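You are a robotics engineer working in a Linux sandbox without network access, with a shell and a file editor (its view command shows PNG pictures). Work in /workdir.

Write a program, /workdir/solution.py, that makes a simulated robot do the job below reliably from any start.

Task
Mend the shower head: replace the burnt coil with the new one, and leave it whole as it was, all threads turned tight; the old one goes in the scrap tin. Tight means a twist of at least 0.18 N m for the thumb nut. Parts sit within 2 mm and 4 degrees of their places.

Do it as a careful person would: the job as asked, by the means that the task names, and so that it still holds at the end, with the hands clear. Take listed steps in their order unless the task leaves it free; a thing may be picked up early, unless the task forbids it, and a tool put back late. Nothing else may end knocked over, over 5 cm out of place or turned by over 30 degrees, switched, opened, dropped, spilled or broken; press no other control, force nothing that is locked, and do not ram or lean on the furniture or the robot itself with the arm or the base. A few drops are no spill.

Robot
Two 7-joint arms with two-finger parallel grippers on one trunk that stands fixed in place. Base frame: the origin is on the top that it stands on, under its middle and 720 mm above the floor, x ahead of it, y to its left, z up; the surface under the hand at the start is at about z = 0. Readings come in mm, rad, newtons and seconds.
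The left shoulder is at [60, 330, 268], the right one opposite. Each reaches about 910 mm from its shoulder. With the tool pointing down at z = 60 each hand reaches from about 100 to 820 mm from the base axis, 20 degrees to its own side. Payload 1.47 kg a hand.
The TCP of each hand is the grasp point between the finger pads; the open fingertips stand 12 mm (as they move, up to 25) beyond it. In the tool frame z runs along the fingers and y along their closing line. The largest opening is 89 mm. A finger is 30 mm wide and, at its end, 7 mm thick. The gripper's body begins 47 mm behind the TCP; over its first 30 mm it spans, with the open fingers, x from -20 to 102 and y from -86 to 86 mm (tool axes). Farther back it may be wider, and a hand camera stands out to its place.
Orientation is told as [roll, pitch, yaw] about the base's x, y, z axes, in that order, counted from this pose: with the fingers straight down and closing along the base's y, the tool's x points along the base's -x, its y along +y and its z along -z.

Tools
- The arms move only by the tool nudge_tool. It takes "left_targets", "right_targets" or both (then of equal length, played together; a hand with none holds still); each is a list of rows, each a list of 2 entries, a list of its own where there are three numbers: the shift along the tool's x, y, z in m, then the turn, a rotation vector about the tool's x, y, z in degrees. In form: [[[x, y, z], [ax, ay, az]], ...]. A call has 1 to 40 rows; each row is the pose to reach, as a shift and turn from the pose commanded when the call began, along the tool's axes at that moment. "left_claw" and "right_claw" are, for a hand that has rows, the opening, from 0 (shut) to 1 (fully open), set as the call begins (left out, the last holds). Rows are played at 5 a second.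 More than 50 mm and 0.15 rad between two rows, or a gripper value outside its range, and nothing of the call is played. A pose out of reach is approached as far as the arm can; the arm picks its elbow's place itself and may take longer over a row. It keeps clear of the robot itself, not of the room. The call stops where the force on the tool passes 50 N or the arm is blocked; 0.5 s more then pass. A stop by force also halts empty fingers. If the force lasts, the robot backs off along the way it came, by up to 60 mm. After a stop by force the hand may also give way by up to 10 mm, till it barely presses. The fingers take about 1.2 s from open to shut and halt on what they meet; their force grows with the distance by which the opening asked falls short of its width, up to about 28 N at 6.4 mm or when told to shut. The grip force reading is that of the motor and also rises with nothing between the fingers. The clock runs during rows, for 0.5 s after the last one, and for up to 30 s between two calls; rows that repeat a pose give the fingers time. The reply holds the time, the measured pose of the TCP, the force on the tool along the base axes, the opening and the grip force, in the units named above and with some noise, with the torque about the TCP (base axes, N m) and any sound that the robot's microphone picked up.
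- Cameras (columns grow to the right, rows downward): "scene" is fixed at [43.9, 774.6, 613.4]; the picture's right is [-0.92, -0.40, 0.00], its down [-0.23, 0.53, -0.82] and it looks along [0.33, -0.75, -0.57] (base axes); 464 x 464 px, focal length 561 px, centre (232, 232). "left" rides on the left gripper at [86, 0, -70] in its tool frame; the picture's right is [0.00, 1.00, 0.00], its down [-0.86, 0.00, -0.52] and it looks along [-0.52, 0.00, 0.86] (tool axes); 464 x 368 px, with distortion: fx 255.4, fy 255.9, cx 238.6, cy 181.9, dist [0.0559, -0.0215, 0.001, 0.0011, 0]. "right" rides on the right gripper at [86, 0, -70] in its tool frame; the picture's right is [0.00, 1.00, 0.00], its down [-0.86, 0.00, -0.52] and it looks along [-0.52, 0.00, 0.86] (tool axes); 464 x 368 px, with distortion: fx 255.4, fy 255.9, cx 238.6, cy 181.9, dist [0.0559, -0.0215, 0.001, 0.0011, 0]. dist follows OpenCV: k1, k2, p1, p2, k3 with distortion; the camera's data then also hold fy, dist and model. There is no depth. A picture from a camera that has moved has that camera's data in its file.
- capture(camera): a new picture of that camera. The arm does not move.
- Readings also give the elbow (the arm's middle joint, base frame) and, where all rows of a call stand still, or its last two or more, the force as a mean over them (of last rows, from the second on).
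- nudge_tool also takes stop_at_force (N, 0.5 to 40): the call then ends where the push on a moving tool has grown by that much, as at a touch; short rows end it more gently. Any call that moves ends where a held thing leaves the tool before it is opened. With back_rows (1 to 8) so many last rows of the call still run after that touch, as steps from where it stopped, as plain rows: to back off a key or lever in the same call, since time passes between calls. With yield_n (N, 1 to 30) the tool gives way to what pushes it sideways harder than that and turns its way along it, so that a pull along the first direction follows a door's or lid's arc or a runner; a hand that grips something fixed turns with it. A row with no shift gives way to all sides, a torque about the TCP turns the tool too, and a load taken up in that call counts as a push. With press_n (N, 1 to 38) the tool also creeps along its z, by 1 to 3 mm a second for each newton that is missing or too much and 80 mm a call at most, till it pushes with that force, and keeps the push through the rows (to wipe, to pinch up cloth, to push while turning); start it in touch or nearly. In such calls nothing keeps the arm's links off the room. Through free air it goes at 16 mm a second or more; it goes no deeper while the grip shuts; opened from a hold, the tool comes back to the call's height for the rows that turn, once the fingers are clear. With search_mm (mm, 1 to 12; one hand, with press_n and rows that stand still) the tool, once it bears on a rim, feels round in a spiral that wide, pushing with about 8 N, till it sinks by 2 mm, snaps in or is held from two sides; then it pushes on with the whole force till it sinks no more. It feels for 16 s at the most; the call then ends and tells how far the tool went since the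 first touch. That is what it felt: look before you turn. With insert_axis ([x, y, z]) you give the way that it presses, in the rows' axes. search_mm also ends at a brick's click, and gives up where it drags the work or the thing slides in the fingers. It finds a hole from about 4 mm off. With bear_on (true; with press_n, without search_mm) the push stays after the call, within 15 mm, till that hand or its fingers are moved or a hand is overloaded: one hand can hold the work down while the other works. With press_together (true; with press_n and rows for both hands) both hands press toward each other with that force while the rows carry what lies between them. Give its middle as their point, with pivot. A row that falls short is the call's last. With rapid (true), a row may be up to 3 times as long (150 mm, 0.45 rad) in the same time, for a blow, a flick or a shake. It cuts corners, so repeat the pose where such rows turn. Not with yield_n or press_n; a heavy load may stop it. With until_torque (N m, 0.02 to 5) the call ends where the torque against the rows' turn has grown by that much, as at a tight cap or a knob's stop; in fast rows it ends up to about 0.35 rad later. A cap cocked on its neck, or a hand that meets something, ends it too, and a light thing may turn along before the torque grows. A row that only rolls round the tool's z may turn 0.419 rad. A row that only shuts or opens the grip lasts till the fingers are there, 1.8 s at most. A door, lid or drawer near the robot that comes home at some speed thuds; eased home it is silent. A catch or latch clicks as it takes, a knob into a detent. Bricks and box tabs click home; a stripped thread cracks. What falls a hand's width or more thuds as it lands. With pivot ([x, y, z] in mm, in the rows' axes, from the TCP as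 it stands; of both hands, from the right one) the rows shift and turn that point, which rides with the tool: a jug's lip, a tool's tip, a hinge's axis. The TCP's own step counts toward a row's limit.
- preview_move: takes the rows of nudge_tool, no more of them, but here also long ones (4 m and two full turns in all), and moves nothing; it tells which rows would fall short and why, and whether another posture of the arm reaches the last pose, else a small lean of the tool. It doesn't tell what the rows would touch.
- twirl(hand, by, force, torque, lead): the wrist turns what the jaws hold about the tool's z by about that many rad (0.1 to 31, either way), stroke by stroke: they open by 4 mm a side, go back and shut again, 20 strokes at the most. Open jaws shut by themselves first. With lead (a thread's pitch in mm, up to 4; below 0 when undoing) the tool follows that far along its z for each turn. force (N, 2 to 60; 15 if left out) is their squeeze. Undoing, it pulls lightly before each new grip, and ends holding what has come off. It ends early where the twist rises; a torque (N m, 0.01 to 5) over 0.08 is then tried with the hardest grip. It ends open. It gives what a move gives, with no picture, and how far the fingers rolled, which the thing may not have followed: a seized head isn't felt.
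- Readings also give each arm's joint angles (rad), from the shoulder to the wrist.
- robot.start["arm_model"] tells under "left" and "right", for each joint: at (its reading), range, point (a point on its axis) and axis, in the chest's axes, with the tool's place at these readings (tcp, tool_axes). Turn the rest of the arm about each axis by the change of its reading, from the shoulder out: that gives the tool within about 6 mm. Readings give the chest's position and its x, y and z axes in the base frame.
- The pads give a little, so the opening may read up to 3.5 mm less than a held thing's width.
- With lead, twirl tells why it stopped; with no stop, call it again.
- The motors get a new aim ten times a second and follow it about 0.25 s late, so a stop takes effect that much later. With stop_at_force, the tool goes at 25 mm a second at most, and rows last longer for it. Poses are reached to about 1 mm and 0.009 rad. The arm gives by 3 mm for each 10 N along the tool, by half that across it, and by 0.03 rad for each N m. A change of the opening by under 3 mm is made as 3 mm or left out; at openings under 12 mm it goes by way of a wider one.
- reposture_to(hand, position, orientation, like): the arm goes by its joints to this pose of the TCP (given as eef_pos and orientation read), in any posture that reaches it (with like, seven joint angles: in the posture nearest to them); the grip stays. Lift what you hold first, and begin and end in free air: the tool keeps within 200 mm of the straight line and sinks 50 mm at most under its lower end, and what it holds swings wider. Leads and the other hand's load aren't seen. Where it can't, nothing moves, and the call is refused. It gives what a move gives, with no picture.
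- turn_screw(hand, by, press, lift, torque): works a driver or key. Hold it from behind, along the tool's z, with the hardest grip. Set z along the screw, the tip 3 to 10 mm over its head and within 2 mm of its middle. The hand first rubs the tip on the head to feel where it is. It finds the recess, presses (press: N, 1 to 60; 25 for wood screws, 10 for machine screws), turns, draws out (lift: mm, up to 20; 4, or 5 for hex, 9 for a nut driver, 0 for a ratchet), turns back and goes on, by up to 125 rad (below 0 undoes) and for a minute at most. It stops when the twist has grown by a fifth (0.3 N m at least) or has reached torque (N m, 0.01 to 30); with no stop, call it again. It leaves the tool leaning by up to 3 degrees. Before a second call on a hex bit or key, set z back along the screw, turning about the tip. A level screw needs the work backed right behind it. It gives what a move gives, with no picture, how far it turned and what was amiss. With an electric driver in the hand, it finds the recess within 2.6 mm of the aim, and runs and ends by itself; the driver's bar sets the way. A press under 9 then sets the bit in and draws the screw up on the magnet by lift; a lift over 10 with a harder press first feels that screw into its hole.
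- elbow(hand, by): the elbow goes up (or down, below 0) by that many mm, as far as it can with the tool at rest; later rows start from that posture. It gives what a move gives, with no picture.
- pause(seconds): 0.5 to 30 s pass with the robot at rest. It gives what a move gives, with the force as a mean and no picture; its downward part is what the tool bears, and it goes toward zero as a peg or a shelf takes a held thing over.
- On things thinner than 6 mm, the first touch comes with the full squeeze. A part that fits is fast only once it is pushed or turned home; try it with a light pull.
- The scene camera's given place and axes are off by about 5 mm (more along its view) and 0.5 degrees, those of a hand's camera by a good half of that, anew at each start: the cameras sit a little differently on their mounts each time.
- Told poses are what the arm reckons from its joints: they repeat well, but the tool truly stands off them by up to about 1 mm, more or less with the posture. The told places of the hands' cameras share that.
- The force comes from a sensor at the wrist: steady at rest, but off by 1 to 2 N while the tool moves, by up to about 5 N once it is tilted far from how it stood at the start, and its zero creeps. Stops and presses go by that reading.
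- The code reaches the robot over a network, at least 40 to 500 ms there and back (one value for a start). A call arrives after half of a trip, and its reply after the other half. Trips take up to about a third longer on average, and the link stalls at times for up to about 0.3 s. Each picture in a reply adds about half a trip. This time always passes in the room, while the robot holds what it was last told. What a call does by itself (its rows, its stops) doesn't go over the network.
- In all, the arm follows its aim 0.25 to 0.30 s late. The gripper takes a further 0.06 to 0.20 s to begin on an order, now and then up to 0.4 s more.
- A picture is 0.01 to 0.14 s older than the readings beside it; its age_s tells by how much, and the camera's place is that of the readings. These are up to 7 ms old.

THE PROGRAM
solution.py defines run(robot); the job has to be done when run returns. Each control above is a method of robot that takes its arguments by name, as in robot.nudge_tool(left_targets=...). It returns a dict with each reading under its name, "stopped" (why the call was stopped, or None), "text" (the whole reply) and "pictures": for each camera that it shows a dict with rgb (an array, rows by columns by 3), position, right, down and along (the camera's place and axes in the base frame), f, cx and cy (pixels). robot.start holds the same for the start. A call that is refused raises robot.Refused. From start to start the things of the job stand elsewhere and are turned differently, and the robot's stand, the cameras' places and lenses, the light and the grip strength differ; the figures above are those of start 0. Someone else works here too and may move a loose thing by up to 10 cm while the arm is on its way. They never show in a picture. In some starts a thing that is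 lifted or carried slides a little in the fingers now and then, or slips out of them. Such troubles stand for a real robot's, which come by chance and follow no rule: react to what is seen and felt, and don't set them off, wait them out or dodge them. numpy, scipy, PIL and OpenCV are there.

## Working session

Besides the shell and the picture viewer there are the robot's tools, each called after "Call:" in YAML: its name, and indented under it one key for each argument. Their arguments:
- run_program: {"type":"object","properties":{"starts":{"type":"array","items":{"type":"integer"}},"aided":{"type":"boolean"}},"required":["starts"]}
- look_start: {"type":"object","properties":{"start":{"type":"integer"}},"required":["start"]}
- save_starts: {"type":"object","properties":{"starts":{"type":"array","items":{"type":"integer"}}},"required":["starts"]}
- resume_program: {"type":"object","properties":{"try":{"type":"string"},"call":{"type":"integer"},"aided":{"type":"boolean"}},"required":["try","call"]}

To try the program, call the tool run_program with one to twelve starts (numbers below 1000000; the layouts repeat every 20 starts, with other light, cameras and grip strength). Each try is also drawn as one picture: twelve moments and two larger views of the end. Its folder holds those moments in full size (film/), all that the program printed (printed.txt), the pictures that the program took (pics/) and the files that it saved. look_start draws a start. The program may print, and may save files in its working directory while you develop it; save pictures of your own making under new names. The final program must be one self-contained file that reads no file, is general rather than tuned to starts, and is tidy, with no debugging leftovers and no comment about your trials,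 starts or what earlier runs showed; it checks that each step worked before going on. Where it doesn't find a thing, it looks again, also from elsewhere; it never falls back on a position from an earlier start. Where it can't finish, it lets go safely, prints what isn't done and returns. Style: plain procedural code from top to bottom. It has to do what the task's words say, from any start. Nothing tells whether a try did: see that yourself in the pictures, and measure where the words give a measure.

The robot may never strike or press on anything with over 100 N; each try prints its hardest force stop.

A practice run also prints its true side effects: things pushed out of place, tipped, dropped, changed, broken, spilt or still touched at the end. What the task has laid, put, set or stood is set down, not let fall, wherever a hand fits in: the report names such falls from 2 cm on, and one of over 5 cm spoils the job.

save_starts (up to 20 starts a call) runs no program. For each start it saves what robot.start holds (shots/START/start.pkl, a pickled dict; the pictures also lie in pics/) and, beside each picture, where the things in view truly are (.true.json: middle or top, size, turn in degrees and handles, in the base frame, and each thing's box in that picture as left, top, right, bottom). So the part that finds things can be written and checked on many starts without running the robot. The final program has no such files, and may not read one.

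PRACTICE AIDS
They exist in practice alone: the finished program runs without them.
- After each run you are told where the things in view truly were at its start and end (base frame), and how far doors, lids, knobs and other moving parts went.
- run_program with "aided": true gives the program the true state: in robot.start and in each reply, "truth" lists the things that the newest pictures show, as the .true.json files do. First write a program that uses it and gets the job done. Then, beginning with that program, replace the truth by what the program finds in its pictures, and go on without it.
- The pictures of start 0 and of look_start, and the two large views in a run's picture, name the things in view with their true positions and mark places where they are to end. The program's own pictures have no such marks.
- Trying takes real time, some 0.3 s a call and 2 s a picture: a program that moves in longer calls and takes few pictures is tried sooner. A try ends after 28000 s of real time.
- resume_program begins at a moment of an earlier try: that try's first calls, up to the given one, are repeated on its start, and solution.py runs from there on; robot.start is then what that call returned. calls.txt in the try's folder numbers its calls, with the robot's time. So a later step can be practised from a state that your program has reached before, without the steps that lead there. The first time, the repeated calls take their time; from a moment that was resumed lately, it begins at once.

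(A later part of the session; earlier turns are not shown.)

```bash
cd /workdir/dev; cat p1_see.py; cat dbg.py; cat build.sh; cat res.py
```

```text
"""Replaces the burnt coil of an electric shower head that is held in a vice.

The right hand does the work and its camera does the looking: each thing is found by fitting
the edges of its shape to the pictures. Lengths are in mm and angles in degrees. A pose is a
4 x 4 matrix in the base frame; a part's origin is the middle of its underside.
"""
import cv2
import numpy as np
from numpy.linalg import inv, norm
from scipy.spatial.transform import Rotation

UP = np.array([0., 0., 1.])
BOARD_TOP, TIN_FLOOR, STUD_TIP = 9.0, 13.0, 138.0
NUT, PLATE, CHAMBER = 'thumb nut', 'spray plate', 'heating chamber'
BURNT, NEW, TIN, VICE = 'burnt coil', 'new coil', 'scrap tin', 'vice'

state = {}             # the robot, its last readings and what the hand holds
poses = {}             # where each thing was last seen or put
mount = np.zeros(6)    # shift and turn of the hand camera from its told place


class Failed(Exception):
    """A step could not be done."""


# ---------------------------------------------------------------- shapes

def turn(x=0.0, y=0.0, z=0.0):
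    """The pose that turns by a rotation vector."""
    pose = np.eye(4)
    pose[:3, :3] = Rotation.from_rotvec([x, y, z], degrees=True).as_matrix()
    return pose


def shift(x=0.0, y=0.0, z=0.0):
    pose = np.eye(4)
    pose[:3, 3] = x, y, z
    return pose


def carry(pose, points):
    return points @ pose[:3, :3].T + pose[:3, 3]


def tilt(pose):
    return np.degrees(np.arccos(np.clip(pose[2, 2], -1, 1)))


def heading(pose):
    """The turn about the vertical that is left when a pose is set upright."""
    return np.degrees(np.arctan2(pose[1, 0] - pose[0, 1], pose[0, 0] + pose[1, 1]))


def prism(corners, z0, z1, taper=1.0):
    """A convex solid: its face planes, its corners, and its edges cut into short pieces.

    A piece is a row of: middle, direction, the normals of its two faces, whether it is sharp.
    """
    n = len(corners)
    low, high = np.c_[corners, np.full(n, z0)], np.c_[corners * taper, np.full(n, z1)]
    sides = np.cross(np.roll(low, -1, 0) - low, high - low)
    sides /= norm(sides, axis=1, keepdims=True)
    pieces = []
    for i in range(n):
        for a, b, other, sharp in ((low[i - 1], low[i], -UP, True), (high[i - 1], high[i], UP, True),
                                   (low[i], high[i], sides[i], n == 4)):
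            cuts = max(1, round(norm(b - a) / 2.5))
            pieces += [[*(a + (b - a) * (k + 0.5) / cuts), *((b - a) / cuts), *sides[i - 1], *other, sharp]
                       for k in range(cuts)]
    planes = np.vstack([np.c_[sides, np.sum(sides * low, 1)], [0, 0, 1, z1], [0, 0, -1, -z0]])
    return dict(planes=planes, corners=np.vstack([low, high]), edges=np.array(pieces))


def cylinder(radius, z0, z1, top_radius=None, x=0.0, y=0.0):
    n = int(np.clip(radius * 2.5, 10, 60))
    angles = np.arange(n) * 2 * np.pi / n
    ring = np.c_[np.cos(angles), np.sin(angles)] * radius / np.cos(np.pi / n)
    return prism(ring + [x, y], z0, z1, (top_radius or radius) / radius)


def block(x0, x1, y0, y1, z0, z1):
    return prism(np.array([[x0, y0], [x1, y0], [x1, y1], [x0, y1]], float), z0, z1)


def leaning(solid, pose):
    """A solid moved to another pose, as an obstacle."""
    normals = solid['planes'][:, :3] @ pose[:3, :3].T
    return dict(planes=np.c_[normals, solid['planes'][:, 3] + normals @ pose[:3, 3]],
                corners=carry(pose, solid['corners']))


def rim(solid, facing=1):
    """The edge of a hole in a level face that looks up (1) or down (-1): the solid's top edge."""
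    edges = solid['edges'][solid['edges'][:, 11] == 1].copy()
    edges[:, 6:9] = edges[:, 9:12] = facing * UP
    return edges


def hole(radius, z, facing=1, x=0.0):
    return rim(cylinder(radius, z - 1, z, x=x), facing)


def shape(solids, marks=(), bulk=(), **facts):
    """A model. Its solids and marks show edges; its bulk only takes up room."""
    whole = [*solids, *bulk]
    corners = np.vstack([solid['corners'] for solid in whole])
    return dict(solids=whole, corners=corners, middle=UP * corners[:, 2].max() / 2,
                edges=np.vstack([solid['edges'] for solid in solids] + list(marks)), **facts)


def build_models():
    """seat: height of a mounted part; entry: where the stud meets it; hold: the TCP's height on it."""
    coil = dict(solids=[block(-18, 18, -10, 10, 0, 8), cylinder(16.2, 8, 32), cylinder(17.1, 32, 36)],
                marks=[hole(4.2, 36), hole(4.2, 0, -1), hole(2.1, 0, -1, 12), hole(2.1, 0, -1, -12)],
                seat=69.0, entry=0.0, hold=39.5, width=34.4, keyed=True)
    return {
        NUT: shape([cylinder(14.7, 0, 15.4)], [hole(4.1, 15.4), hole(4.1, 0, -1)],
                   seat=129.0, entry=0.0, hold=28.5, width=30.0, tone='dark'),
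        PLATE: shape([cylinder(58, 0, 33.3, 56.8), cylinder(56.8, 33.3, 37.6, 53), cylinder(20, 37.6, 51)],
                     [hole(4.4, 51)], rings=np.array([26.45, 33.86, 41.28, 48.69]), face=37.6,
                     seat=77.9, entry=34.0, hold=63.5, width=40.0, tone='light'),
        CHAMBER: shape([cylinder(27, 0, 49.2), cylinder(27, 49.2, 52, 25.9)], [hole(4.5, 52), hole(24, 0, -1)],
                       seat=59.0, entry=49.0, hold=53.0, width=54.0, tone='blue'),
        BURNT: shape(**coil, tone='dark'),
        NEW: shape(**coil, tone='light'),
        TIN: shape([], [rim(block(-57.3, 57.3, -47, 47, 0, 28))], [block(-60, 60, -50, 50, 0, 27.9)], keyed=True),
        VICE: shape([block(-51.5, 51.5, -124, 83.5, 9, 19), block(-39, 39, 62, 80.5, 19, 58),
                     block(-39, 39, -79.5, -62, 19, 58), block(-16, 16, -122, -103, 19, 51)],
                    bulk=[cylinder(58, 19, 81), cylinder(4, 81, STUD_TIP), block(0, 108, -42, 15, 9, 62),
                          block(-48, 48, -147, -122, 9, 45)]),
    }


MODELS = build_models()
# The board and the room that the leaflet behind it may take, in the vice's frame; the robot's feet.
BOARD = block(-75, 195, -165, 505, 0, BOARD_TOP)
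LEAFLET = leaning(block(0, 200, -400, 800, -20, 300), shift(x=212) @ turn(y=24))
STANDS = [cylinder(62, 0, 125), cylinder(62, 0, 20, x=60, y=330), cylinder(62, 0, 20, x=60, y=-330)]


# ---------------------------------------------------------------- pictures

def fingertip(opening):
    """How far the fingertips stand beyond the TCP."""
    return np.interp(opening, [30, 50, 70, 89], [25, 23, 18.5, 12])


def prepare(picture, tool, opening):
    """A view: the picture without its distortion, its edge strengths, and where the fingers are."""
    lens = np.array([[picture['f'], 0, picture['cx']], [0, picture['fy'], picture['cy']], [0, 0, 1]])
    rgb = np.asarray(picture['rgb'], np.float32)
    maps = cv2.initUndistortRectifyMap(lens, np.asarray(picture['dist'], float), None, lens,
                                       rgb.shape[1::-1], cv2.CV_32F)
    rgb = np.clip(cv2.remap(rgb, *maps, cv2.INTER_CUBIC, borderMode=cv2.BORDER_REPLICATE), 0, 255)
    tone = cv2.GaussianBlur(np.sqrt(rgb + 4), (0, 0), 0.7)
    gx, gy = (cv2.Sobel(tone, cv2.CV_32F, *order, scale=1 / 8) for order in ((1, 0), (0, 1)))
    xx, xy, yy = (gx * gx).mean(2), (gx * gy).mean(2), (gy * gy).mean(2)
    oriented = []
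    for angle in np.arange(12) * np.pi / 6:
        energy = (xx - yy) * np.cos(angle) + 2 * xy * np.sin(angle) - 0.4 * (xx + yy)
        strength = np.sqrt(np.maximum(energy, 0))
        oriented.append(cv2.GaussianBlur(cv2.dilate(strength / (strength + 0.2), np.ones((3, 3))), (0, 0), 1.0))
    fingers = [block(-16, 16, *sorted((side * opening / 2, side * (opening / 2 + 14))), -60, fingertip(opening) + 1)
               for side in (-1, 1)]
    return dict(rgb=rgb, tensor=np.dstack([xx, xy, yy]), oriented=np.array(oriented), dots=dark_dots(rgb),
                lens=lens, camera=camera_pose(picture), tool=tool, fingers=fingers)


def camera_pose(picture):
    pose = shift(*picture['position'])
    pose[:3, :3] = np.transpose([picture['right'], picture['down'], picture['along']])
    return pose


def dark_dots(rgb):
    """Pixel positions of small dark spots, such as the nozzles."""
    hollows = cv2.morphologyEx(np.sqrt(rgb.mean(2) + 4), cv2.MORPH_BLACKHAT, np.ones((7, 7)))
    depth = cv2.GaussianBlur(hollows, (0, 0), 0.9)
    peaks = (depth >= cv2.dilate(depth, np.ones((7, 7)))) & (depth > 0.7)
    row, col = np.array(np.nonzero(peaks[1:-1, 1:-1])) + 1
    found = []
    for index, down, right in ((col, 0, 1), (row, 1, 0)):
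        before, middle, after = (depth[row + k * down, col + k * right] for k in (-1, 0, 1))
        found.append(index + (before - after) / (before - 2 * middle + after - 1e-6) / 2)
    return np.transpose(found)


def true_camera(view, error=None):
    error = mount if error is None else error
    return view['camera'] @ shift(*error[:3]) @ turn(*error[3:])


def project(view, points, error=None):
    local = carry(inv(true_camera(view, error)), points)
    return local[..., :2] / np.maximum(local[..., 2:], 1) * np.diag(view['lens'])[:2] + view['lens'][:2, 2]


def sample(image, pixels):
    pixels = pixels.astype(np.float32)
    return cv2.remap(image, pixels[..., 0], pixels[..., 1], cv2.INTER_LINEAR, borderMode=cv2.BORDER_REPLICATE)


def hidden(points, eye, solids):
    """Which points are screened from the eye by any of the solids."""
    result = np.zeros(len(points), bool)
    for solid in solids:
        normals, offsets = solid['planes'][:, :3], solid['planes'][:, 3]
        slope = (eye - points) @ normals.T + 1e-9
        crossing = (offsets - 0.15 - points @ normals.T) / slope
        result |= np.where(slope < 0, crossing, 0).max(1).clip(0) < np.where(slope > 0, crossing, 1).min(1)
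    return result


def in_picture(view, model, pose, points, directions):
    """Of edge pieces of a model those in sight: mask, pixels, pixel normals and lengths in pixels."""
    eye = true_camera(view)[:3, 3]
    to_tool = inv(view['tool'])
    pixels = project(view, carry(pose, points))
    along = project(view, carry(pose, points + directions)) - pixels
    length = norm(along, axis=1) + 1e-6
    seen = np.all((pixels > 3) & (pixels < np.array(view['rgb'].shape[1::-1]) - 4), 1)
    seen &= ~hidden(points, carry(inv(pose), eye), model['solids'])
    seen &= ~hidden(carry(to_tool @ pose, points), carry(to_tool, eye), view['fingers'])
    return seen, pixels[seen], (along[:, ::-1] * [1, -1] / length[:, None])[seen], length[seen]


def outline(view, model, pose):
    """The edges that a model at this pose shows: its points, their pixels, normals and lengths."""
    edges = model['edges']
    sight = carry(inv(pose), true_camera(view)[:3, 3]) - edges[:, :3]
    first, second = np.sum(sight * edges[:, 6:9], 1) > 0, np.sum(sight * edges[:, 9:12], 1) > 0
    edges = edges[(first != second) | (first & (edges[:, 12] > 0))]
    seen, *rest = in_picture(view, model, pose, edges[:, :3], edges[:, 3:6])
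    return (edges[seen, :3], *rest)


def edge_matches(view, model, pose, reach):
    """Rows of: model point, its pixel normal, length, distance to the picture's edge, its clearness."""
    points, pixels, normals, length = outline(view, model, pose)
    if not len(points):
        return np.zeros((0, 8))
    steps = np.arange(-reach - 0.5, reach + 0.51, 0.5)
    xx, xy, yy = np.moveaxis(sample(view['tensor'], pixels[:, None] + steps[:, None] * normals[:, None]), 2, 0)
    nx, ny = normals[:, :1], normals[:, 1:]
    across = xx * nx * nx + 2 * xy * nx * ny + yy * ny * ny
    strength = np.sqrt(np.maximum(3 * across - 2 * (xx + yy), 0))
    left, middle, right = strength[:, :-2], strength[:, 1:-1], strength[:, 2:]
    clear = middle / (middle + 0.2) * (middle >= left) * (middle > right)
    best = np.arange(len(points)), np.argmax(clear / (1 + (steps[1:-1] / reach) ** 2), 1)
    fine = (left - right)[best] / np.minimum((left - 2 * middle + right)[best], -1e-6) / 4
    return np.c_[points, normals, length, steps[1:-1][best[1]] + np.clip(fine, -0.5, 0.5), clear[best]]


def dot_matches(view, model, pose):
    """Like edge_matches, for the rings of nozzles on the plate's face."""
    camera = inv(pose) @ true_camera(view)
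    rays = np.c_[view['dots'], np.ones(len(view['dots']))] @ inv(view['lens']).T @ camera[:3, :3].T
    spots = (camera[:3, 3] + rays * (model['face'] - camera[2, 3]) / rays[:, 2:])[:, :2]
    radius = norm(spots, axis=1)
    ring = model['rings'][np.abs(radius[:, None] - model['rings']).argmin(1)]
    near = np.abs(radius - ring) < 3.5
    outward = spots[near] / radius[near, None]
    points = np.c_[outward * ring[near, None], np.full(len(outward), model['face'])]
    seen, pixels, normals, _ = in_picture(view, model, pose, points, np.c_[outward[:, ::-1] * [-1, 1], 0 * ring[near]])
    offsets = np.sum((view['dots'][near][seen] - pixels) * normals, 1)
    return np.c_[points[seen], normals, np.full(len(offsets), 12), offsets, np.ones(len(offsets))]


def matches(view, model, pose, reach):
    found = edge_matches(view, model, pose, reach)
    return np.vstack([found, dot_matches(view, model, pose)]) if 'rings' in model else found


def agreement(views, model, pose):
    """How well the views bear out a pose, from 0 to 1."""
    length, offsets, clear = np.vstack([matches(view, model, pose, 2) for view in views])[:, 5:].T
    return np.sum(length * clear * np.exp(-(offsets / 1.3) ** 2)) / max(length.sum(), 60)


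def refine(views, model, pose, spread, axes=np.eye(3), calibrate=False):
    """Fits a pose to the views, and with calibrate the camera's mount as well.

    spread tells how far the pose may be off along and about the given axes.
    """
    pivot = shift(*carry(pose, model['middle']))
    pivot[:3, :3] = axes
    rest = inv(pivot) @ pose
    spread = np.r_[spread, [2, 2, 4, 0.25, 0.25, 0.25] if calibrate else []] + 1e-3
    values = np.r_[np.zeros(6), mount]
    free = len(spread)
    for reach in (5, 4, 3, 2, 2, 1.5, 1.5):
        matrix, pull = np.diag(spread ** -2.0), -values[:free] / spread ** 2
        trials = values + np.vstack([np.zeros(12), np.eye(12)[:free] * 0.01])
        moved = [pivot @ shift(*trial[:3]) @ turn(*trial[3:6]) @ rest for trial in trials]
        for view in views:
            found = matches(view, model, moved[0], reach)
            length, offsets, clear = found[:, 5:].T
            pixels = np.array([project(view, carry(p, found[:, :3]), trial[6:]) for p, trial in zip(moved, trials)])
            slopes = np.sum((pixels[1:] - pixels[0]) * found[:, 3:5], 2) / 0.01
            weight = length * clear ** 2 / (1 + (2 * offsets / reach) ** 2) ** 2 / reach / 2
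            matrix += slopes * weight @ slopes.T
            pull += slopes @ (weight * offsets)
        values[:free] += np.linalg.solve(matrix, pull)
        mount[:] = values[6:]
    return pivot @ shift(*values[:3]) @ turn(*values[3:6]) @ rest


def grid(span, step, levels=(0,)):
    steps = np.arange(-span, span + step / 2, step)
    return np.array([[x, y, z] for x in steps for y in steps for z in levels], float)


def best_shift(views, model, pose, shifts):
    """The shift of a pose that brings its outline onto most edges: its score and the shifted pose."""
    found, total = np.zeros(len(shifts)), 40.0
    for view in views:
        points, _, normals, length = outline(view, model, pose)
        some = slice(None, None, 1 + len(points) // 90)
        pixels = np.rint(project(view, carry(pose, points[some]) + shifts[:, None])).astype(int)
        facing = np.rint(np.arctan2(normals[some, 1], normals[some, 0]) * 12 / np.pi).astype(int) % 12
        rows, cols = view['rgb'].shape[:2]
        strength = view['oriented'][facing, pixels[..., 1].clip(0, rows - 1), pixels[..., 0].clip(0, cols - 1)]
        found += strength @ length[some] * some.step
        total += length[some].sum() * some.step
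    return found.max() / total, shift(*shifts[found.argmax()]) @ pose


def covered(view, solids, pose):
    """The pixels that these solids cover."""
    mask = np.zeros(view['rgb'].shape[:2], np.uint8)
    for solid in solids:
        pixels = project(view, carry(pose, solid['corners'])).clip(-2000, 2000)
        cv2.fillConvexPoly(mask, cv2.convexHull(np.rint(pixels).astype(np.int32)), 1)
    return mask


def right_tone(views, model, pose):
    """Whether a thing at this pose has the part's colour."""
    if 'tone' not in model:
        return True
    colours = []
    for view in views:
        inside = covered(view, model['solids'], pose) > covered(view, view['fingers'], view['tool'])
        colours.append(view['rgb'][inside] / np.percentile(view['rgb'], 70, axis=(0, 1)))
    colours = np.vstack(colours)
    if len(colours) < 20:
        return False
    brightness, blueness = np.percentile(colours.mean(1), 85), np.median(colours[:, 2] - 2 * colours[:, 0])
    if model['tone'] == 'blue':
        return blueness > -0.15
    return blueness < 0 and (brightness > 0.85 if model['tone'] == 'light' else brightness < 0.95)


# ---------------------------------------------------------------- finding things in views

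def resting_poses(name, coarse):
    """The ways in which a thing can stand, lean or lie, each with its middle over the origin."""
    model = MODELS[name]
    spins = range(0, 180, 15) if model.get('keyed') else [0]
    if name == TIN:
        ways = [turn(z=spin) for spin in range(0, 180, 10)]
    elif coarse:
        ways = [turn(z=spin) for spin in spins[::4]]
        ways += [turn(z=way) @ turn(y=90) @ turn(z=90) for way in range(0, 360, 30)]
    else:
        ways = [turn(x=flip) @ turn(z=spin) for flip in (0, 180) for spin in spins]
        ways += [turn(z=way) @ turn(y=20) @ turn(z=spin) for way in range(0, 360, 45) for spin in spins[::2]]
        ways += [turn(z=way) @ turn(y=90) @ turn(z=spin) for way in range(0, 360, 15)
                 for spin in ([62, 90, 118] if model.get('keyed') else [0])]
    if name == PLATE:
        ways = [way for way in ways if abs(way[2, 2]) > 0.5]
    return [shift(*-carry(way, model['middle'])[:2], -carry(way, model['corners'])[:, 2].min()) @ way for way in ways]


def scan(views, model, ways, tiles):
    """The best fit on each 90 mm tile, best first."""
    found = [max((best_shift(views, model, tile @ way, grid(45, 3.75)) for way in ways), key=lambda fit: fit[0])
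             for tile in tiles]
    return [pose for _, pose in sorted(found, key=lambda fit: -fit[0])]


def without_known(view, name):
    """The view with the edges of the other known things blanked."""
    mask = covered(view, STANDS, np.eye(4)) | covered(view, [LEAFLET], poses[VICE])
    for other, pose in poses.items():
        if other != name:
            mask |= covered(view, MODELS[other]['solids'], pose)
    return dict(view, oriented=view['oriented'] * (1 - cv2.dilate(mask, np.ones((3, 3), np.uint8))))


def likely_places(views, name):
    """Where on and around the board a loose thing may be, best first."""
    tiles = [poses[VICE] @ shift(x, y, BOARD_TOP / 2) for x in range(-200, 200, 90) for y in range(-210, 560, 90)]
    views = [without_known(view, name) for view in views]
    places = []
    for pose in scan(views, MODELS[name], resting_poses(name, True), tiles):
        place = carry(pose, MODELS[name]['middle'])
        if right_tone(views, MODELS[name], pose) and all(norm(place - other) > 30 for other in places):
            places.append(place)
    return places


def stands(pose):
    return tilt(pose) < 0.1


def fit_near(views, name, place):
    """The pose of a loose thing that lies near a place, in whatever way."""
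    model = MODELS[name]
    shifts = grid(15, 2.5, (0, BOARD_TOP))
    fits = sorted((best_shift(views, model, shift(*place[:2]) @ way, shifts) for way in resting_poses(name, False)),
                  key=lambda fit: -fit[0])
    fits = [refine(views, model, pose, [3, 3, 3, 8, 8, 10]) for _, pose in fits[:8]]
    pose = max(fits, key=lambda fit: agreement(views, model, fit) + 0.02 * fit[2, 2])
    level = min((0, BOARD_TOP), key=lambda z: abs(z - pose[2, 3]))
    if tilt(pose) < 7 and abs(pose[2, 3] - level) < 3.5:
        pose = refine(views, model, shift(*pose[:2, 3], level) @ turn(z=heading(pose)), [3, 3, 0, 0, 0, 10])
    return pose


def follow(views, name, pose):
    """Corrects a pose that is nearly known. None if the last view doesn't show the thing there."""
    model = MODELS[name]
    spread = [3, 3, 0, 0, 0, 5 if model.get('keyed') else 0] if stands(pose) else [3, 3, 1, 2, 2, 3]
    fits = [refine(views, model, guess, spread) for guess in (pose, best_shift(views[-1:], model, pose, grid(6, 1.5))[1])]
    scores = [agreement(views[-1:], model, fit) for fit in fits + [pose]]
    return (fits + [pose])[np.argmax(np.add(scores, [0.03, 0.03, 0]))] if max(scores) > 0.36 else None


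def closed_head():
    """The plate with the nut on it, as one model."""
    plate = MODELS[PLATE]
    low = MODELS[NUT]['seat'] - plate['seat']
    return shape([*plate['solids'], cylinder(14.7, low, low + 15.4)], [hole(4.1, low + 15.4)],
                 rings=plate['rings'], face=plate['face'])


def likely_heads(views):
    tiles = [shift(x, y, MODELS[PLATE]['seat']) for x in range(150, 520, 90) for y in range(-360, 361, 90)]
    return scan(views, closed_head(), [np.eye(4)], tiles)


def calibrate_on_head(views, pose):
    """Measures the head's axis and the camera's mount from views taken all round it."""
    head = closed_head()
    mount[:] = 0
    matrix, seen = [], []
    for view in views:
        rough = best_shift([view], head, pose, grid(21, 1.5, (-6, 0, 6)))[1]
        seen.append(refine([view], head, rough, [4, 4, 6, 0, 0, 0])[:3, 3] - pose[:3, 3])
        matrix.append(np.c_[np.eye(3)[:, :2], -view['camera'][:3, :3]])
    solution = np.linalg.lstsq(np.vstack(matrix), np.concatenate(seen), rcond=None)[0]
    mount[:3] = solution[2:]
    pose = refine(views, head, shift(*solution[:2]) @ pose, [3, 3, 0, 0, 0, 0], calibrate=True)
    return pose if min(agreement([view], head, pose) for view in views) > 0.42 else None


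def fit_turn(views, model, pose, span):
    """Finds how a thing of known place is turned about the vertical."""
    fits = [best_shift(views, model, pose @ turn(z=spin), grid(0, 1)) for spin in range(0, span, 3)]
    return refine(views, model, max(fits, key=lambda fit: fit[0])[1], [0.3, 0.3, 0, 0, 0, 5])


# ================= development logging
import functools, json, pickle
np.set_printoptions(precision=1, suppress=True, linewidth=200)
LOG = dict(lines=[], depth=0, calls=0, looks=[], joints=[], truth={})
def _fmt(v):
    if isinstance(v, np.ndarray) and v.shape == (4, 4):
        return f'<{v[:3,3]} h{heading(v):.1f} t{tilt(v):.1f}>'
    if isinstance(v, (float, np.floating)): return f'{v:.2f}'
    if isinstance(v, tuple): return '(' + ','.join(_fmt(x) for x in v) + ')'
    if isinstance(v, list): return f'[{len(v)}]'
    if isinstance(v, dict): return '{}'
    if callable(v): return v.__name__
    return str(v)[:110]
def _say(*a):
    LOG['lines'].append(f"{LOG['calls']:3d} {state['reply']['clock']:6.1f} " + ' ' * LOG['depth'] + ' '.join(str(x) for x in a))
import builtins
def print(*a):
    _say('PRINT', *a); builtins.print(*a)
def _wrap(name, before=False):
    f = globals()[name]
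    @functools.wraps(f)
    def g(*a, **k):
        if before: _say('>', name, *map(_fmt, a))
        LOG['depth'] += 1
        try: r = f(*a, **k)
        finally: LOG['depth'] -= 1
        if not before or r is not None: _say(name, *map(_fmt, a if not before else ()), '=', _fmt(r))
        if name == 'handle': pickle.dump(dict(poses=poses, mount=mount, state={k: v for k, v in state.items() if k not in ('robot', 'reply')}), open(f"state_{LOG['calls']}.pkl", 'wb'))
        if name in ('grasp',): pickle.dump(dict(poses=poses, mount=mount, state={k: v for k, v in state.items() if k not in ('robot', 'reply')}), open(f"state_{LOG['calls']}.pkl", 'wb'))
        return r
    globals()[name] = g
for _n in ('find', 'find_head', 'handle', 'grasp', 'park', 'take_off_stud', 'slide_onto_stud', 'recover', 'scrap', 'plug_in', 'screw_on', 'refit', 'bring'):
    _wrap(_n, True)
for _n in ('lower_to', 'see_on_stud', 'fit_near', 'twirl', 'calibrate_on_head'):
    _wrap(_n)
_follow = follow
def follow(views, name, pose):
    r = _follow(views, name, pose)
    t = LOG['truth'].get(name)
    _say('follow', name, _fmt(r), 'agr', _fmt(agreement(views[-1:], MODELS[name], pose if r is None else r)), '' if r is None else f'd {(r-pose)[:3,3]}', t or '')
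    return r
_fih = fit_in_hand
def fit_in_hand(view, name, grip):
    r = _fih(view, name, grip)
    d = r[0] @ inv(grip); m = carry(grip, MODELS[name]['middle'])
    _say('inhand', name, 'mid', m, 'd', carry(d, m) - m, 'rot', Rotation.from_matrix(d[:3, :3]).as_rotvec(degrees=True), 'score', _fmt(r[1]), 'op', reading('opening'), 'est', carry(view['tool'] @ r[0], MODELS[name]['middle']), LOG['truth'].get(name) or '')
    return r
class _Robot:
    def __init__(self, robot): self._r = robot; self.start = robot.start; self.Refused = robot.Refused
    def __getattr__(self, n):
        f = getattr(self._r, n)
        def g(**k):
            r = f(**k); LOG['calls'] += 1
            if n == 'capture':
                LOG['truth'] = {t['name']: (t['centre'], t['yaw'], t['tilt']) for t in r.get('truth', []) if 'centre' in t and 'yaw' in t}
                LOG['looks'].append((LOG['calls'], float(reading('opening')), mount.copy(), LOG['truth']))
            elif n == 'preview_move':
                if 'fall short' in r['text']: _say('preview', r['text'][:150].replace('\n', ' '))
            else:
                ex = [l for l in r['text'].split('\n') if not l.startswith(('left_', 'right_', 'chest', 'clock', 'right joints', 'left joints', 'stopped', 'strokes', 'stops so far')) and l.strip()]
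                j = np.degrees(r['right_joint angles']); LOG['joints'].append((LOG['calls'], *r['right_eef_pos'], *np.degrees(r['right_orientation']), *j))
                if ex or r['stopped'] or 'press_n' in k or n == 'twirl':
                    _say('.', n[:5], {a: b for a, b in k.items() if 'targets' not in a and a not in ('insert_axis', 'hand', 'lead', 'force')}, r['right_eef_pos'], 'F', r['right_ft_force'], 'op', r['right_opening'], ('touch' if 'as much as was asked' in (r['stopped'] or '') else (r['stopped'] or '')[:90]), [e[:170] for e in ex] or '')
            return r
        return g
_run = run
def run(robot):
    try: _run(_Robot(robot))
    finally:
        pickle.dump(LOG['looks'], open('looks.pkl', 'wb'))
        np.savetxt('joints.txt', LOG['joints'], fmt='%5.0f')
        open('log.txt', 'w').write('\n'.join(LOG['lines']))
        print('END clock', state['reply']['clock'], 'calls', LOG['calls'])
cd /workdir/dev; cat p1_see.py p2_act.py "$@" > ../solution.py; python3 -c "import sys; sys.path.insert(0,'..'); import solution"

def resume(path):
    d = pickle.load(open(path, 'rb'))
    state.update(snapped=False, taken=[]); poses.update(d['poses']); mount[:] = d['mount']; state.update(d['state'])
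def show(tag):
    builtins.print(tag, state['reply']['clock'], reading('eef_pos'), np.degrees(reading('orientation')), 'F', reading('ft_force'), 'T', reading('ft_torque')*100, 'op', reading('opening'), [l for l in state['reply']['text'].split('\n') if 'heard' in l], state['reply']['stopped'])
def _run(robot):
    state.update(robot=robot, reply=robot.start)
    body(robot)
```

```bash
cd /workdir; ls; ls runs 2>/dev/null | tail; ls -d */ ; ls -dt $(find . -maxdepth 3 -name log.txt | xargs -n1 dirname) | head -20
```

```text
dev
pics
runs
shots
solution.py
start0
021_start11
021_start13
021_start14
021_start16
021_start2
021_start3
021_start4
021_start5
021_start8
021_start9
dev/
pics/
runs/
shots/
start0/
./runs/021_start11
./runs/021_start3
./runs/021_start8
./runs/021_start13
./runs/021_start10
./runs/021_start14
./runs/021_start2
./runs/021_start16
./runs/021_start9
./runs/021_start1
./runs/021_start4
./runs/021_start5
./runs/020_start13
./runs/019_start10
./runs/019_start13
./runs/019_start4
./runs/019_start6
./runs/019_start7
./runs/019_start2
./runs/019_start16
```

```bash
cd /workdir/runs; grep -v "preview" 021_start13/log.txt | cut -c1-230 | sed -n 1,220p
```

```text
  1    4.1 > find_head
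 22   25.6  calibrate_on_head [5] <[ 228.8 -255.    77.9] h0.0 t0.0> = <[ 225.7 -260.    77.9] h-0.0 t0.0>
 22   25.6 find_head = [2]
 22   25.6 > find scrap tin [2]
 28   38.3  fit_near [2] scrap tin [188.7 133.8  18.4] = <[187.4 134.8   9. ] h62.9 t0.0>
 28   38.3 > find new coil [2]
 34   48.8  fit_near [2] new coil [165.5  -1.2  22.5] = <[167.7   0.3   9. ] h134.2 t0.0>
 34   48.8 > handle thumb nut park
 34   48.8  > grasp thumb nut
 37   52.5   follow thumb nut <[ 225.5 -259.9  129. ] h-0.2 t0.0> agr 0.72 d [-0.2  0.1  0. ] ([225.0, -260.0, 137.0], -90.0, 0)
 39   55.6   follow thumb nut <[ 225.4 -260.   129. ] h-0.2 t0.0> agr 0.69 d [-0.1 -0.1  0. ] ([225.0, -260.0, 137.0], -90.0, 0)
 41   58.6   follow thumb nut <[ 225.3 -260.1  129. ] h-0.2 t0.0> agr 0.59 d [-0. -0. -0.] ([225.0, -260.0, 137.0], -90.0, 0)
 47   64.8   follow thumb nut <[ 225.4 -260.3  129. ] h-0.2 t0.0> agr 0.51 d [ 0.  -0.3 -0. ] ([225.0, -260.0, 137.0], -90.0, 0)
 47   64.8   inhand thumb nut mid [-0.2 -0.3 20.8] d [-0.3  0.   0.2] rot [ 0.   2.6 -0. ] score 0.66 op 30.0 est [ 225.4 -260.7  136.5] ([225.0, -260.0, 137.0], -90.0, 0)
 47   64.8  > take_off_stud thumb nut
 48   64.8    . twirl {'by': -15} [226.2, -260.0, 160.9] F [-0.1, 0.2, 0.2] op 44.9  ['fingers rolled: -13.98']
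 53  142.8    . twirl {'by': -15} [225.4, -260.2, 163.5] F [-0.2, 0.0, 0.3] op 44.9  ['fingers rolled: -12.566']
 54  206.5    . twirl {'by': -15} [225.9, -260.4, 171.8] F [-0.5, 0.2, 0.1] op 30.0 it has come off its thread and is still held ['fingers rolled: -12.392']
 54  268.1   twirl -15 = it has come off its thread and is still held
 55  269.1  > park
 55  269.1   > bring [3828] 25
 60  275.1    inhand thumb nut mid [-0.5 -0.2 21. ] d [ 0.7 -0.   1.6] rot [-0. -0.  0.] score 0.71 op 30.0 est [ 344.  -173.3   39.8] ([344.0, -173.0, 40.0], -89.0, 1)
 61  276.6   bring = <[ 343.8 -172.7    9. ] h-0.1 t0.0>
 63  278.2    . nudge {'stop_at_force': 3} [344.0, -173.3, 39.1] F [-0.2, 0.0, 0.8] op 30.0 touch 
 63  280.9   lower_to <[ 343.8 -172.7    9. ] h-0.1 t0.0> = 0.01
 65  283.9 > handle spray plate park
 65  283.9  > grasp spray plate
 69  287.4   follow spray plate <[ 225.6 -260.5   77.9] h-0.2 t0.0> agr 0.69 d [-0.1 -0.5  0. ] ([225.0, -260.0, 103.0], -90.0, 0)
 71  290.5   follow spray plate <[ 225.6 -260.5   77.9] h-0.2 t0.0> agr 0.61 d [ 0. -0.  0.] ([225.0, -260.0, 103.0], -90.0, 0)
 73  293.7   follow spray plate <[ 225.6 -260.6   77.9] h-0.2 t0.0> agr 0.55 d [-0.  -0.1  0. ] ([225.0, -260.0, 103.0], -90.0, 0)
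 79  299.9   follow spray plate <[ 224.9 -260.3   77.9] h-0.2 t0.0> agr 0.50 d [-0.7  0.3 -0. ] ([224.0, -260.0, 103.0], -90.0, 0)
 79  299.9   inhand spray plate mid [ 0.4 -0.1 38.6] d [-0.2  0.1  0.3] rot [-0.3 -0.2  0.1] score 0.55 op 39.9 est [ 224.9 -260.5  103.1] ([224.0, -260.0, 103.0], -90.0, 0)
 79  299.9  > take_off_stud spray plate
 80  302.4  > park
 80  302.4   > bring [696] 25
 85  307.6    inhand spray plate mid [ 0.2 -0.1 38.9] d [ 0.  -0.1 -0.1] rot [ 0.1  0.  -0.3] score 0.56 op 39.9 est [291.6 -58.8  59.7] ([292.0, -59.0, 60.0], -90.0, 0)
 89  312.3   bring = <[291.6 -57.2   9. ] h-0.2 t0.0>
 91  313.9    . nudge {'stop_at_force': 3} [292.0, -57.0, 72.9] F [0.3, 0.4, 0.3] op 39.9 touch 
 91  316.4   lower_to <[291.6 -57.2   9. ] h-0.2 t0.0> = -0.20
 93  319.3 > handle heating chamber park
 93  319.3  > grasp heating chamber
 96  322.4   follow heating chamber <[ 225.5 -260.6   59. ] h-0.2 t0.0> agr 0.70 d [-0.2 -0.6  0. ] ([225.0, -260.0, 85.0], -90.0, 0)
 98  325.5   follow heating chamber <[ 225.5 -260.6   59. ] h-0.2 t0.0> agr 0.56 d [-0.  -0.1  0. ] ([225.0, -260.0, 85.0], -90.0, 0)
100  328.8   follow heating chamber <[ 225.5 -260.6   59. ] h-0.2 t0.0> agr 0.57 d [ 0.1 -0.  -0. ] ([225.0, -260.0, 85.0], -90.0, 0)
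102  332.3   follow heating chamber <[ 226.1 -260.5   59. ] h-0.2 t0.0> agr 0.55 d [0.6 0.1 0. ] ([225.0, -260.0, 85.0], -90.0, 0)
102  332.3   inhand heating chamber mid [ 0.9 -0.2 27.1] d [-0.1  0.  -0. ] rot [-0.1 -0.3  0. ] score 0.61 op 54.1 est [ 226.2 -260.6   85. ] ([225.0, -260.0, 85.0], -90.0, 0)
102  332.3  > take_off_stud heating chamber
103  334.9  > park
103  334.9   > bring [657] 25
108  340.7    inhand heating chamber mid [ 0.7 -0.2 27.1] d [ 0.  -0.  -0.1] rot [-0. -0.  0.] score 0.63 op 54.1 est [ 356.8 -389.4   60.1] ([356.0, -390.0, 60.0], -90.0, 0)
110  343.4   bring = <[ 355.2 -388.5    9. ] h-0.1 t0.0>
112  345.1    . nudge {'stop_at_force': 3} [355.3, -389.6, 62.2] F [-0.2, 0.0, 0.7] op 54.1 touch 
112  347.5   lower_to <[ 355.2 -388.5    9. ] h-0.1 t0.0> = 0.05
114  351.1 > handle burnt coil scrap
114  351.1  > grasp burnt coil
117  354.8   follow burnt coil <[ 225.5 -260.5   69. ] h89.6 t0.0> agr 0.59 d [-0.2 -0.5 -0. ] ([225.0, -260.0, 87.0], -90.0, 0)
119  357.9   follow burnt coil <[ 225.6 -260.3   69. ] h89.7 t0.0> agr 0.60 d [ 0.1  0.2 -0. ] ([225.0, -260.0, 87.0], -90.0, 0)
121  360.8   follow burnt coil <[ 225.7 -260.3   69. ] h89.6 t0.0> agr 0.51 d [ 0.1 -0.  -0. ] ([225.0, -260.0, 87.0], -90.0, 0)
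123  362.8   follow burnt coil <[ 225.7 -260.2   69. ] h90.0 t0.0> agr 0.46 d [ 0.   0.1 -0. ] ([225.0, -260.0, 87.0], -90.0, 0)
123  362.8   inhand burnt coil mid [ 0.2 -0.3 21.7] d [-0.3 -0.   0.3] rot [ 0.  -0.2  0.1] score 0.51 op 34.3 est [ 225.3 -260.2   86.7] ([225.0, -260.0, 87.0], -90.0, 0)
123  362.8  > take_off_stud burnt coil
124  362.8   . nudge {} [225.5, -260.4, 124.6] F [0.2, 0.2, -0.3] op 34.3  ['heard: pop']
125  368.6  > scrap
125  368.6   > bring [15] 50 [1]
130  375.1    inhand burnt coil mid [-0.1 -0.4 22. ] d [-0.4  0.   0.3] rot [-0.  -0.3  0.2] score 0.63 op 34.3 est [185.7 133.8  80.2] ([187.0, 133.0, 80.0], -90.0, 0)
132  377.7   bring = <[187.4 134.8  13. ] h90.3 t0.0>
133  377.7   follow scrap tin <[187.4 135.1   9. ] h62.9 t0.0> agr 0.66 d [0.  0.3 0. ] ([188.0, 134.0, 23.0], 63.0, 0)
135  380.7    . nudge {'stop_at_force': 3} [186.8, 135.2, 53.4] F [0.2, 0.1, 0.6] op 34.3 touch 
135  383.2   lower_to <[187.4 134.8  13. ] h90.3 t0.0> = 0.67
137  386.1 > handle new coil plug_in
137  386.1  > grasp new coil
140  389.2   follow new coil <[167.8   0.2   9. ] h134.4 t0.0> agr 0.65 d [ 0.1 -0.1  0. ] ([168.0, 0.0, 27.0], 135.0, 0)
142  392.3   follow new coil <[167.8   0.2   9. ] h134.4 t0.0> agr 0.64 d [ 0. -0.  0.] ([168.0, 0.0, 27.0], 135.0, 0)
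144  396.2   follow new coil <[167.6   0.2   9. ] h134.6 t0.0> agr 0.64 d [-0.2  0.   0. ] ([168.0, 0.0, 27.0], 135.0, 0)
147  399.3   follow new coil <[167.    0.8   9. ] h134.7 t0.0> agr 0.60 d [-0.6  0.6  0. ] ([168.0, 0.0, 27.0], 135.0, 0)
147  399.3   inhand new coil mid [ 0.1 -0.3 21.3] d [ 0.2 -0.  -0.3] rot [-0.1 -0.4 -0. ] score 0.66 op 34.3 est [167.1   0.9  27.3] ([168.0, 0.0, 27.0], 135.0, 0)
148  401.2  > plug_in
148  401.2   > slide_onto_stud
148  401.2    > bring [2] 84.00
152  405.2     inhand new coil mid [ 0.3 -0.3 21. ] d [ 0.1 -0.1 -0.1] rot [ 0.   0.4 -0.4] score 0.65 op 34.3 est [ 226.5 -258.5  172.3] ([226.0, -259.0, 172.0], 90.0, 1)
156  409.8    bring = <[ 225.7 -260.    69. ] h89.8 t0.0>
161  416.9    lower_to <[ 225.7 -260.   138. ] h89.8 t0.0> 9 = -7.92
162  416.9     . nudge {'stop_at_force': 4} [226.1, -259.6, 167.5] F [-0.4, -0.1, -0.3] op 34.3 touch 
162  418.1    lower_to <[ 225.7 -260.    69. ] h89.8 t0.0> 3 = 59.18
163  418.1    . nudge {'press_n': 6, 'yield_n': 2} [225.8, -259.6, 144.6] F [-0.3, 0.0, -0.1] op 34.3  
164  420.9    . nudge {'press_n': 1, 'yield_n': 1} [225.7, -259.8, 141.9] F [0.1, 0.2, -0.3] op 34.3  
164  423.3   slide_onto_stud = <[ 225.7 -260.    69. ] h89.8 t0.0>
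167  425.8    . nudge {'stop_at_force': 3} [225.3, -260.2, 113.2] F [-0.4, 0.2, -0.2] op 34.3 touch 
167  427.6   lower_to <[ 225.7 -260.    69. ] h89.8 t0.0> 3 = 4.88
172  431.8    . nudge {'stop_at_force': 3} [225.5, -261.0, 113.2] F [-0.3, 0.3, -0.1] op 34.3 touch 
172  433.6   lower_to <[ 225.7 -260.    69. ] h89.8 t0.0> 3 = 4.89
175  436.0    . nudge {'stop_at_force': 3} [225.7, -260.2, 114.3] F [0.1, 0.3, 0.7] op 34.3 touch 
175  437.6   lower_to <[ 225.7 -260.    69. ] h89.8 t0.0> 3 = 5.98
179  441.1    . nudge {'stop_at_force': 3} [225.5, -259.7, 114.1] F [-0.2, 0.1, 0.5] op 34.3 touch 
179  442.7   lower_to <[ 225.7 -260.    69. ] h89.8 t0.0> 3 = 5.78
182  445.4    . nudge {'stop_at_force': 3} [225.6, -259.9, 114.2] F [-0.1, 0.1, 0.7] op 34.3 touch 
182  447.1   lower_to <[ 225.7 -260.    69. ] h89.8 t0.0> 3 = 5.88
184  448.6    . nudge {'stop_at_force': 3} [225.7, -260.4, 114.0] F [0.2, 0.3, 0.6] op 34.3 touch 
184  450.3   lower_to <[ 225.7 -260.    69. ] h89.8 t0.0> 3 = 5.68
184  450.3  PRINT trying again: the new coil did not find its pins
184  450.3  > recover
186  452.7   inhand new coil mid [ 0.3 -0.3 21. ] d [-0.2 -0.  -0. ] rot [-0.   0.2  0. ] score 0.59 op 34.3 est [ 226.  -259.4  153.4] ([226.0, -259.0, 154.0], 76.0, 0)
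186  452.7   > park
186  452.7    > bring [795] 25
191  460.0     inhand new coil mid [ 0.3 -0.3 21. ] d [-0.2 -0.  -0. ] rot [ 0.   0.1 -0.6] score 0.62 op 34.3 est [362.1 108.6  52.5] ([363.0, 108.0, 51.0], -179.0, 0)
195  464.6    bring = <[362.8 109.    9. ] h180.0 t0.0>
197  466.2     . nudge {'stop_at_force': 3} [363.1, 109.1, 48.6] F [-0.2, 0.1, 0.3] op 34.3 touch 
197  468.8    lower_to <[362.8 109.    9. ] h180.0 t0.0> = 0.29
199  471.6  > grasp new coil
202  472.9   follow new coil <[362.9 108.4   9. ] h178.8 t0.0> agr 0.65 d [ 0.1 -1.   0. ] ([364.0, 108.0, 27.0], -180.0, 0)
204  476.0   follow new coil <[363.  108.6   9. ] h179.3 t0.0> agr 0.53 d [0.  0.2 0. ] ([364.0, 108.0, 27.0], -180.0, 0)
206  479.0   follow new coil <[363.1 108.5   9. ] h-179.9 t0.0> agr 0.58 d [ 0.1 -0.   0. ] ([364.0, 108.0, 27.0], -180.0, 0)
212  485.1   follow new coil <[363.3 108.2   9. ] h180.0 t0.0> agr 0.51 d [ 0.2 -0.3  0. ] ([364.0, 108.0, 27.0], -180.0, 0)
212  485.1   inhand new coil mid [-0.6 -0.2 22. ] d [ 0.9 -0.  -1. ] rot [-0.1 -0.3 -0. ] score 0.62 op 34.3 est [363.3 109.1  28. ] ([364.0, 108.0, 27.0], -180.0, 0)
213  487.2  > plug_in
213  487.2   > slide_onto_stud
213  487.2    > bring [2] 84.00
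217  492.4     inhand new coil mid [ 0.3 -0.3 21. ] d [ 0.2 -0.  -0.2] rot [-0.1  0.3 -0.4] score 0.64 op 34.3 est [ 228.7 -259.2  173.4] ([228.0, -259.0, 173.0], 91.0, 0)
221  496.9    bring = <[ 225.7 -260.    69. ] h89.8 t0.0>
223  500.9    lower_to <[ 225.7 -260.   138. ] h89.8 t0.0> 9 = -8.79
225  504.0     . nudge {'stop_at_force': 3} [225.8, -260.4, 108.8] F [-0.7, 0.2, 0.5] op 34.3 touch 
225  506.4    lower_to <[ 225.7 -260.    69. ] h89.8 t0.0> 3 = -0.19
225  506.4   slide_onto_stud = <[ 225.7 -260.    69. ] h89.8 t0.0>
226  506.4   . nudge {'press_n': 22, 'yield_n': 2} [226.2, -260.6, 106.2] F [-8.5, -5.1, 18.6] op 34.3  ["right hand out of reach, approached as far as the arm can: row 3 (row 3: the arm would meet the robot's body; short by 0.0 m
227  507.8   . nudge {'press_n': 1, 'yield_n': 1} [225.8, -260.7, 106.2] F [-0.8, 0.4, 2.9] op 34.3  
235  519.8   see_on_stud new coil = <[ 225.9 -260.    70.2] h90.3 t0.0>
235  519.8 > handle heating chamber refit
235  519.8  > grasp heating chamber
238  524.0   follow heating chamber <[ 355.4 -389.5    9. ] h-0.2 t0.0> agr 0.64 d [ 0.1 -0.8  0. ] ([355.0, -389.0, 35.0], -90.0, 0)
240  527.1   follow heating chamber <[ 355.4 -389.5    9. ] h-0.2 t0.0> agr 0.65 d [0.  0.1 0. ] ([355.0, -389.0, 35.0], -90.0, 0)
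242  530.0   follow heating chamber <[ 355.4 -389.3    9. ] h-0.2 t0.0> agr 0.59 d [-0.   0.2  0. ] ([355.0, -389.0, 35.0], -90.0, 0)
244  532.6   follow heating chamber <[ 355.7 -389.1    9. ] h-0.2 t0.0> agr 0.56 d [0.3 0.2 0. ] ([355.0, -389.0, 35.0], -90.0, 0)
244  532.6   inhand heating chamber mid [ 0.3 -0.2 27.8] d [ 0.2  0.  -0.3] rot [-0.2 -0.2  0. ] score 0.62 op 54.1 est [ 355.8 -388.9   35.3] ([355.0, -389.0, 35.0], -90.0, 0)
245  534.7  > refit
245  534.7   > slide_onto_stud
245  534.7    > bring [4] 45.00
250  540.4     inhand heating chamber mid [ 0.5 -0.2 27.5] d [-0.1 -0.   0. ] rot [-0.  -0.1  0. ] score 0.61 op 54.1 est [ 226.1 -260.1  130.3] ([226.0, -260.0, 130.0], -90.0, 0)
254  545.0    bring = <[ 225.7 -260.    59. ] h-0.2 t0.0>
259  552.1    lower_to <[ 225.7 -260.    89. ] h-0.2 t0.0> 9 = -9.16
261  553.5     . nudge {'stop_at_force': 3} [225.9, -260.2, 112.3] F [-0.5, 0.2, 0.6] op 54.1 touch 
261  556.1    lower_to <[ 225.7 -260.    59. ] h-0.2 t0.0> 3 = -0.46
261  556.1   slide_onto_stud = <[ 225.7 -260.    59. ] h-0.2 t0.0>
273  567.9   see_on_stud heating chamber = <[ 225.3 -260.3   59.3] h-0.9 t0.0>
273  567.9 > handle spray plate refit
273  567.9  > grasp spray plate
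276  571.2   follow spray plate <[292.1 -57.3   9. ] h-0.2 t0.0> agr 0.71 d [ 0.2 -0.8 -0. ] ([292.0, -58.0, 35.0], -90.0, 0)
278  574.2   follow spray plate <[292.  -57.4   9. ] h-0.2 t0.0> agr 0.64 d [-0.1 -0.1  0. ] ([292.0, -58.0, 35.0], -90.0, 0)
280  577.3   follow spray plate <[292.  -57.2   9. ] h-0.2 t0.0> agr 0.51 d [ 0.   0.2 -0. ] ([292.0, -58.0, 35.0], -90.0, 0)
282  579.5   follow spray plate <[291.9 -57.    9. ] h-0.2 t0.0> agr 0.53 d [-0.1  0.2 -0. ] ([292.0, -58.0, 35.0], -90.0, 0)
282  579.5   inhand spray plate mid [ 0.7 -0.3 38.6] d [-0.1  0.   0.1] rot [-0.1 -0.1  0.1] score 0.57 op 39.9 est [291.9 -57.   34.4] ([292.0, -58.0, 35.0], -90.0, 0)
283  581.5  > refit
283  581.5   > slide_onto_stud
283  581.5    > bring [4] 41.10
288  586.6     inhand spray plate mid [ 0.7 -0.2 38.7] d [ 0. -0. -0.] rot [ 0.1  0.1 -0.2] score 0.55 op 39.9 est [ 226.8 -261.   145.1] ([226.0, -261.0, 145.0], -90.0, 0)
289  588.2    bring = <[ 225.7 -260.    77.9] h-0.2 t0.0>
294  595.3    lower_to <[ 225.7 -260.   104. ] h-0.2 t0.0> 9 = -9.23
296  596.5     . nudge {'stop_at_force': 3} [225.9, -260.3, 141.6] F [0.1, 0.3, 0.6] op 39.9 touch 
296  599.2    lower_to <[ 225.7 -260.    77.9] h-0.2 t0.0> 3 = -0.43
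296  599.2   slide_onto_stud = <[ 225.7 -260.    77.9] h-0.2 t0.0>
304  607.1   see_on_stud spray plate = <[ 226.  -260.4   77.9] h0.7 t0.0>
304  607.1 > handle thumb nut screw_on
304  607.1  > grasp thumb nut
307  611.1   follow thumb nut <[ 344.1 -173.6    9. ] h-0.1 t0.0> agr 0.78 d [ 0.4 -0.8  0. ] ([344.0, -173.0, 17.0], -89.0, 0)
309  614.2   follow thumb nut <[ 344.2 -173.6    9. ] h-0.1 t0.0> agr 0.70 d [ 0.2 -0.1  0. ] ([344.0, -173.0, 17.0], -89.0, 0)
311  617.1   follow thumb nut <[ 344.1 -173.6    9. ] h-0.1 t0.0> agr 0.62 d [-0.1  0.  -0. ] ([344.0, -173.0, 17.0], -89.0, 0)
316  622.2   follow thumb nut <[ 343.9 -174.     9. ] h-0.1 t0.0> agr 0.54 d [-0.2 -0.4 -0. ] ([344.0, -174.0, 17.0], -89.0, 0)
316  622.2   inhand thumb nut mid [ 0.1 -0.2 20.4] d [ 0.3 -0.  -0.4] rot [0.  2.6 0. ] score 0.69 op 30.0 est [ 343.9 -173.7   17.1] ([344.0, -174.0, 17.0], -89.0, 0)
317  624.1  > screw_on
317  624.1   > bring [3] 24.00
321  628.3    inhand thumb nut mid [ 0.5 -0.2 20. ] d [-0.4 -0.   0.3] rot [ 0.  -0.1  0. ] score 0.75 op 30.0 est [ 226.2 -260.8  161. ] ([226.0, -260.0, 162.0], -88.0, 0)
325  632.9   bring = <[ 225.7 -260.   129. ] h0.3 t0.0>
330  637.1    . nudge {'stop_at_force': 3} [225.6, -260.0, 163.9] F [-0.4, 0.2, 0.5] op 29.7 touch 
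330  639.2   lower_to <[ 225.7 -260.   138. ] h0.3 t0.0> 4 = -2.23
331  639.2    . twirl {'by': 12, 'torque': 0.3} [224.9, -260.0, 160.2] F [-0.1, 0.3, 0.4] op 44.6  ['fingers rolled: 12.008']
336  686.0    . twirl {'by': 12, 'torque': 0.3} [224.9, -259.9, 156.9] F [-0.3, 0.4, 0.3] op 44.6  ['fingers rolled: 12.008']
341  742.7    . twirl {'by': 12, 'torque': 0.3} [225.2, -260.3, 154.2] F [-0.4, 0.4, 0.0] op 44.6  ['fingers rolled: 12.008']
346  800.0    . twirl {'by': 12, 'torque': 0.3} [225.4, -259.7, 156.6] F [-0.4, 0.2, 0.1] op 44.6 the twist at the wrist rose to the torque asked for ['fingers rolled: 1.449']
346  816.0   twirl 12 = the twist at the wrist rose to the torque asked for
347  816.0    . twirl {'by': 12, 'torque': 0.3} [225.3, -260.2, 156.1] F [-0.2, 0.5, 0.1] op 44.6 the twist at the wrist rose to the torque asked for ['fingers rolled: 0.0']
348  838.7   twirl 12 = the twist at the wrist rose to the torque asked for
355  844.9   see_on_stud thumb nut = <[ 225.6 -260.   129.4] h-0.0 t0.0>
355  844.9 PRINT The shower head is mended.
```

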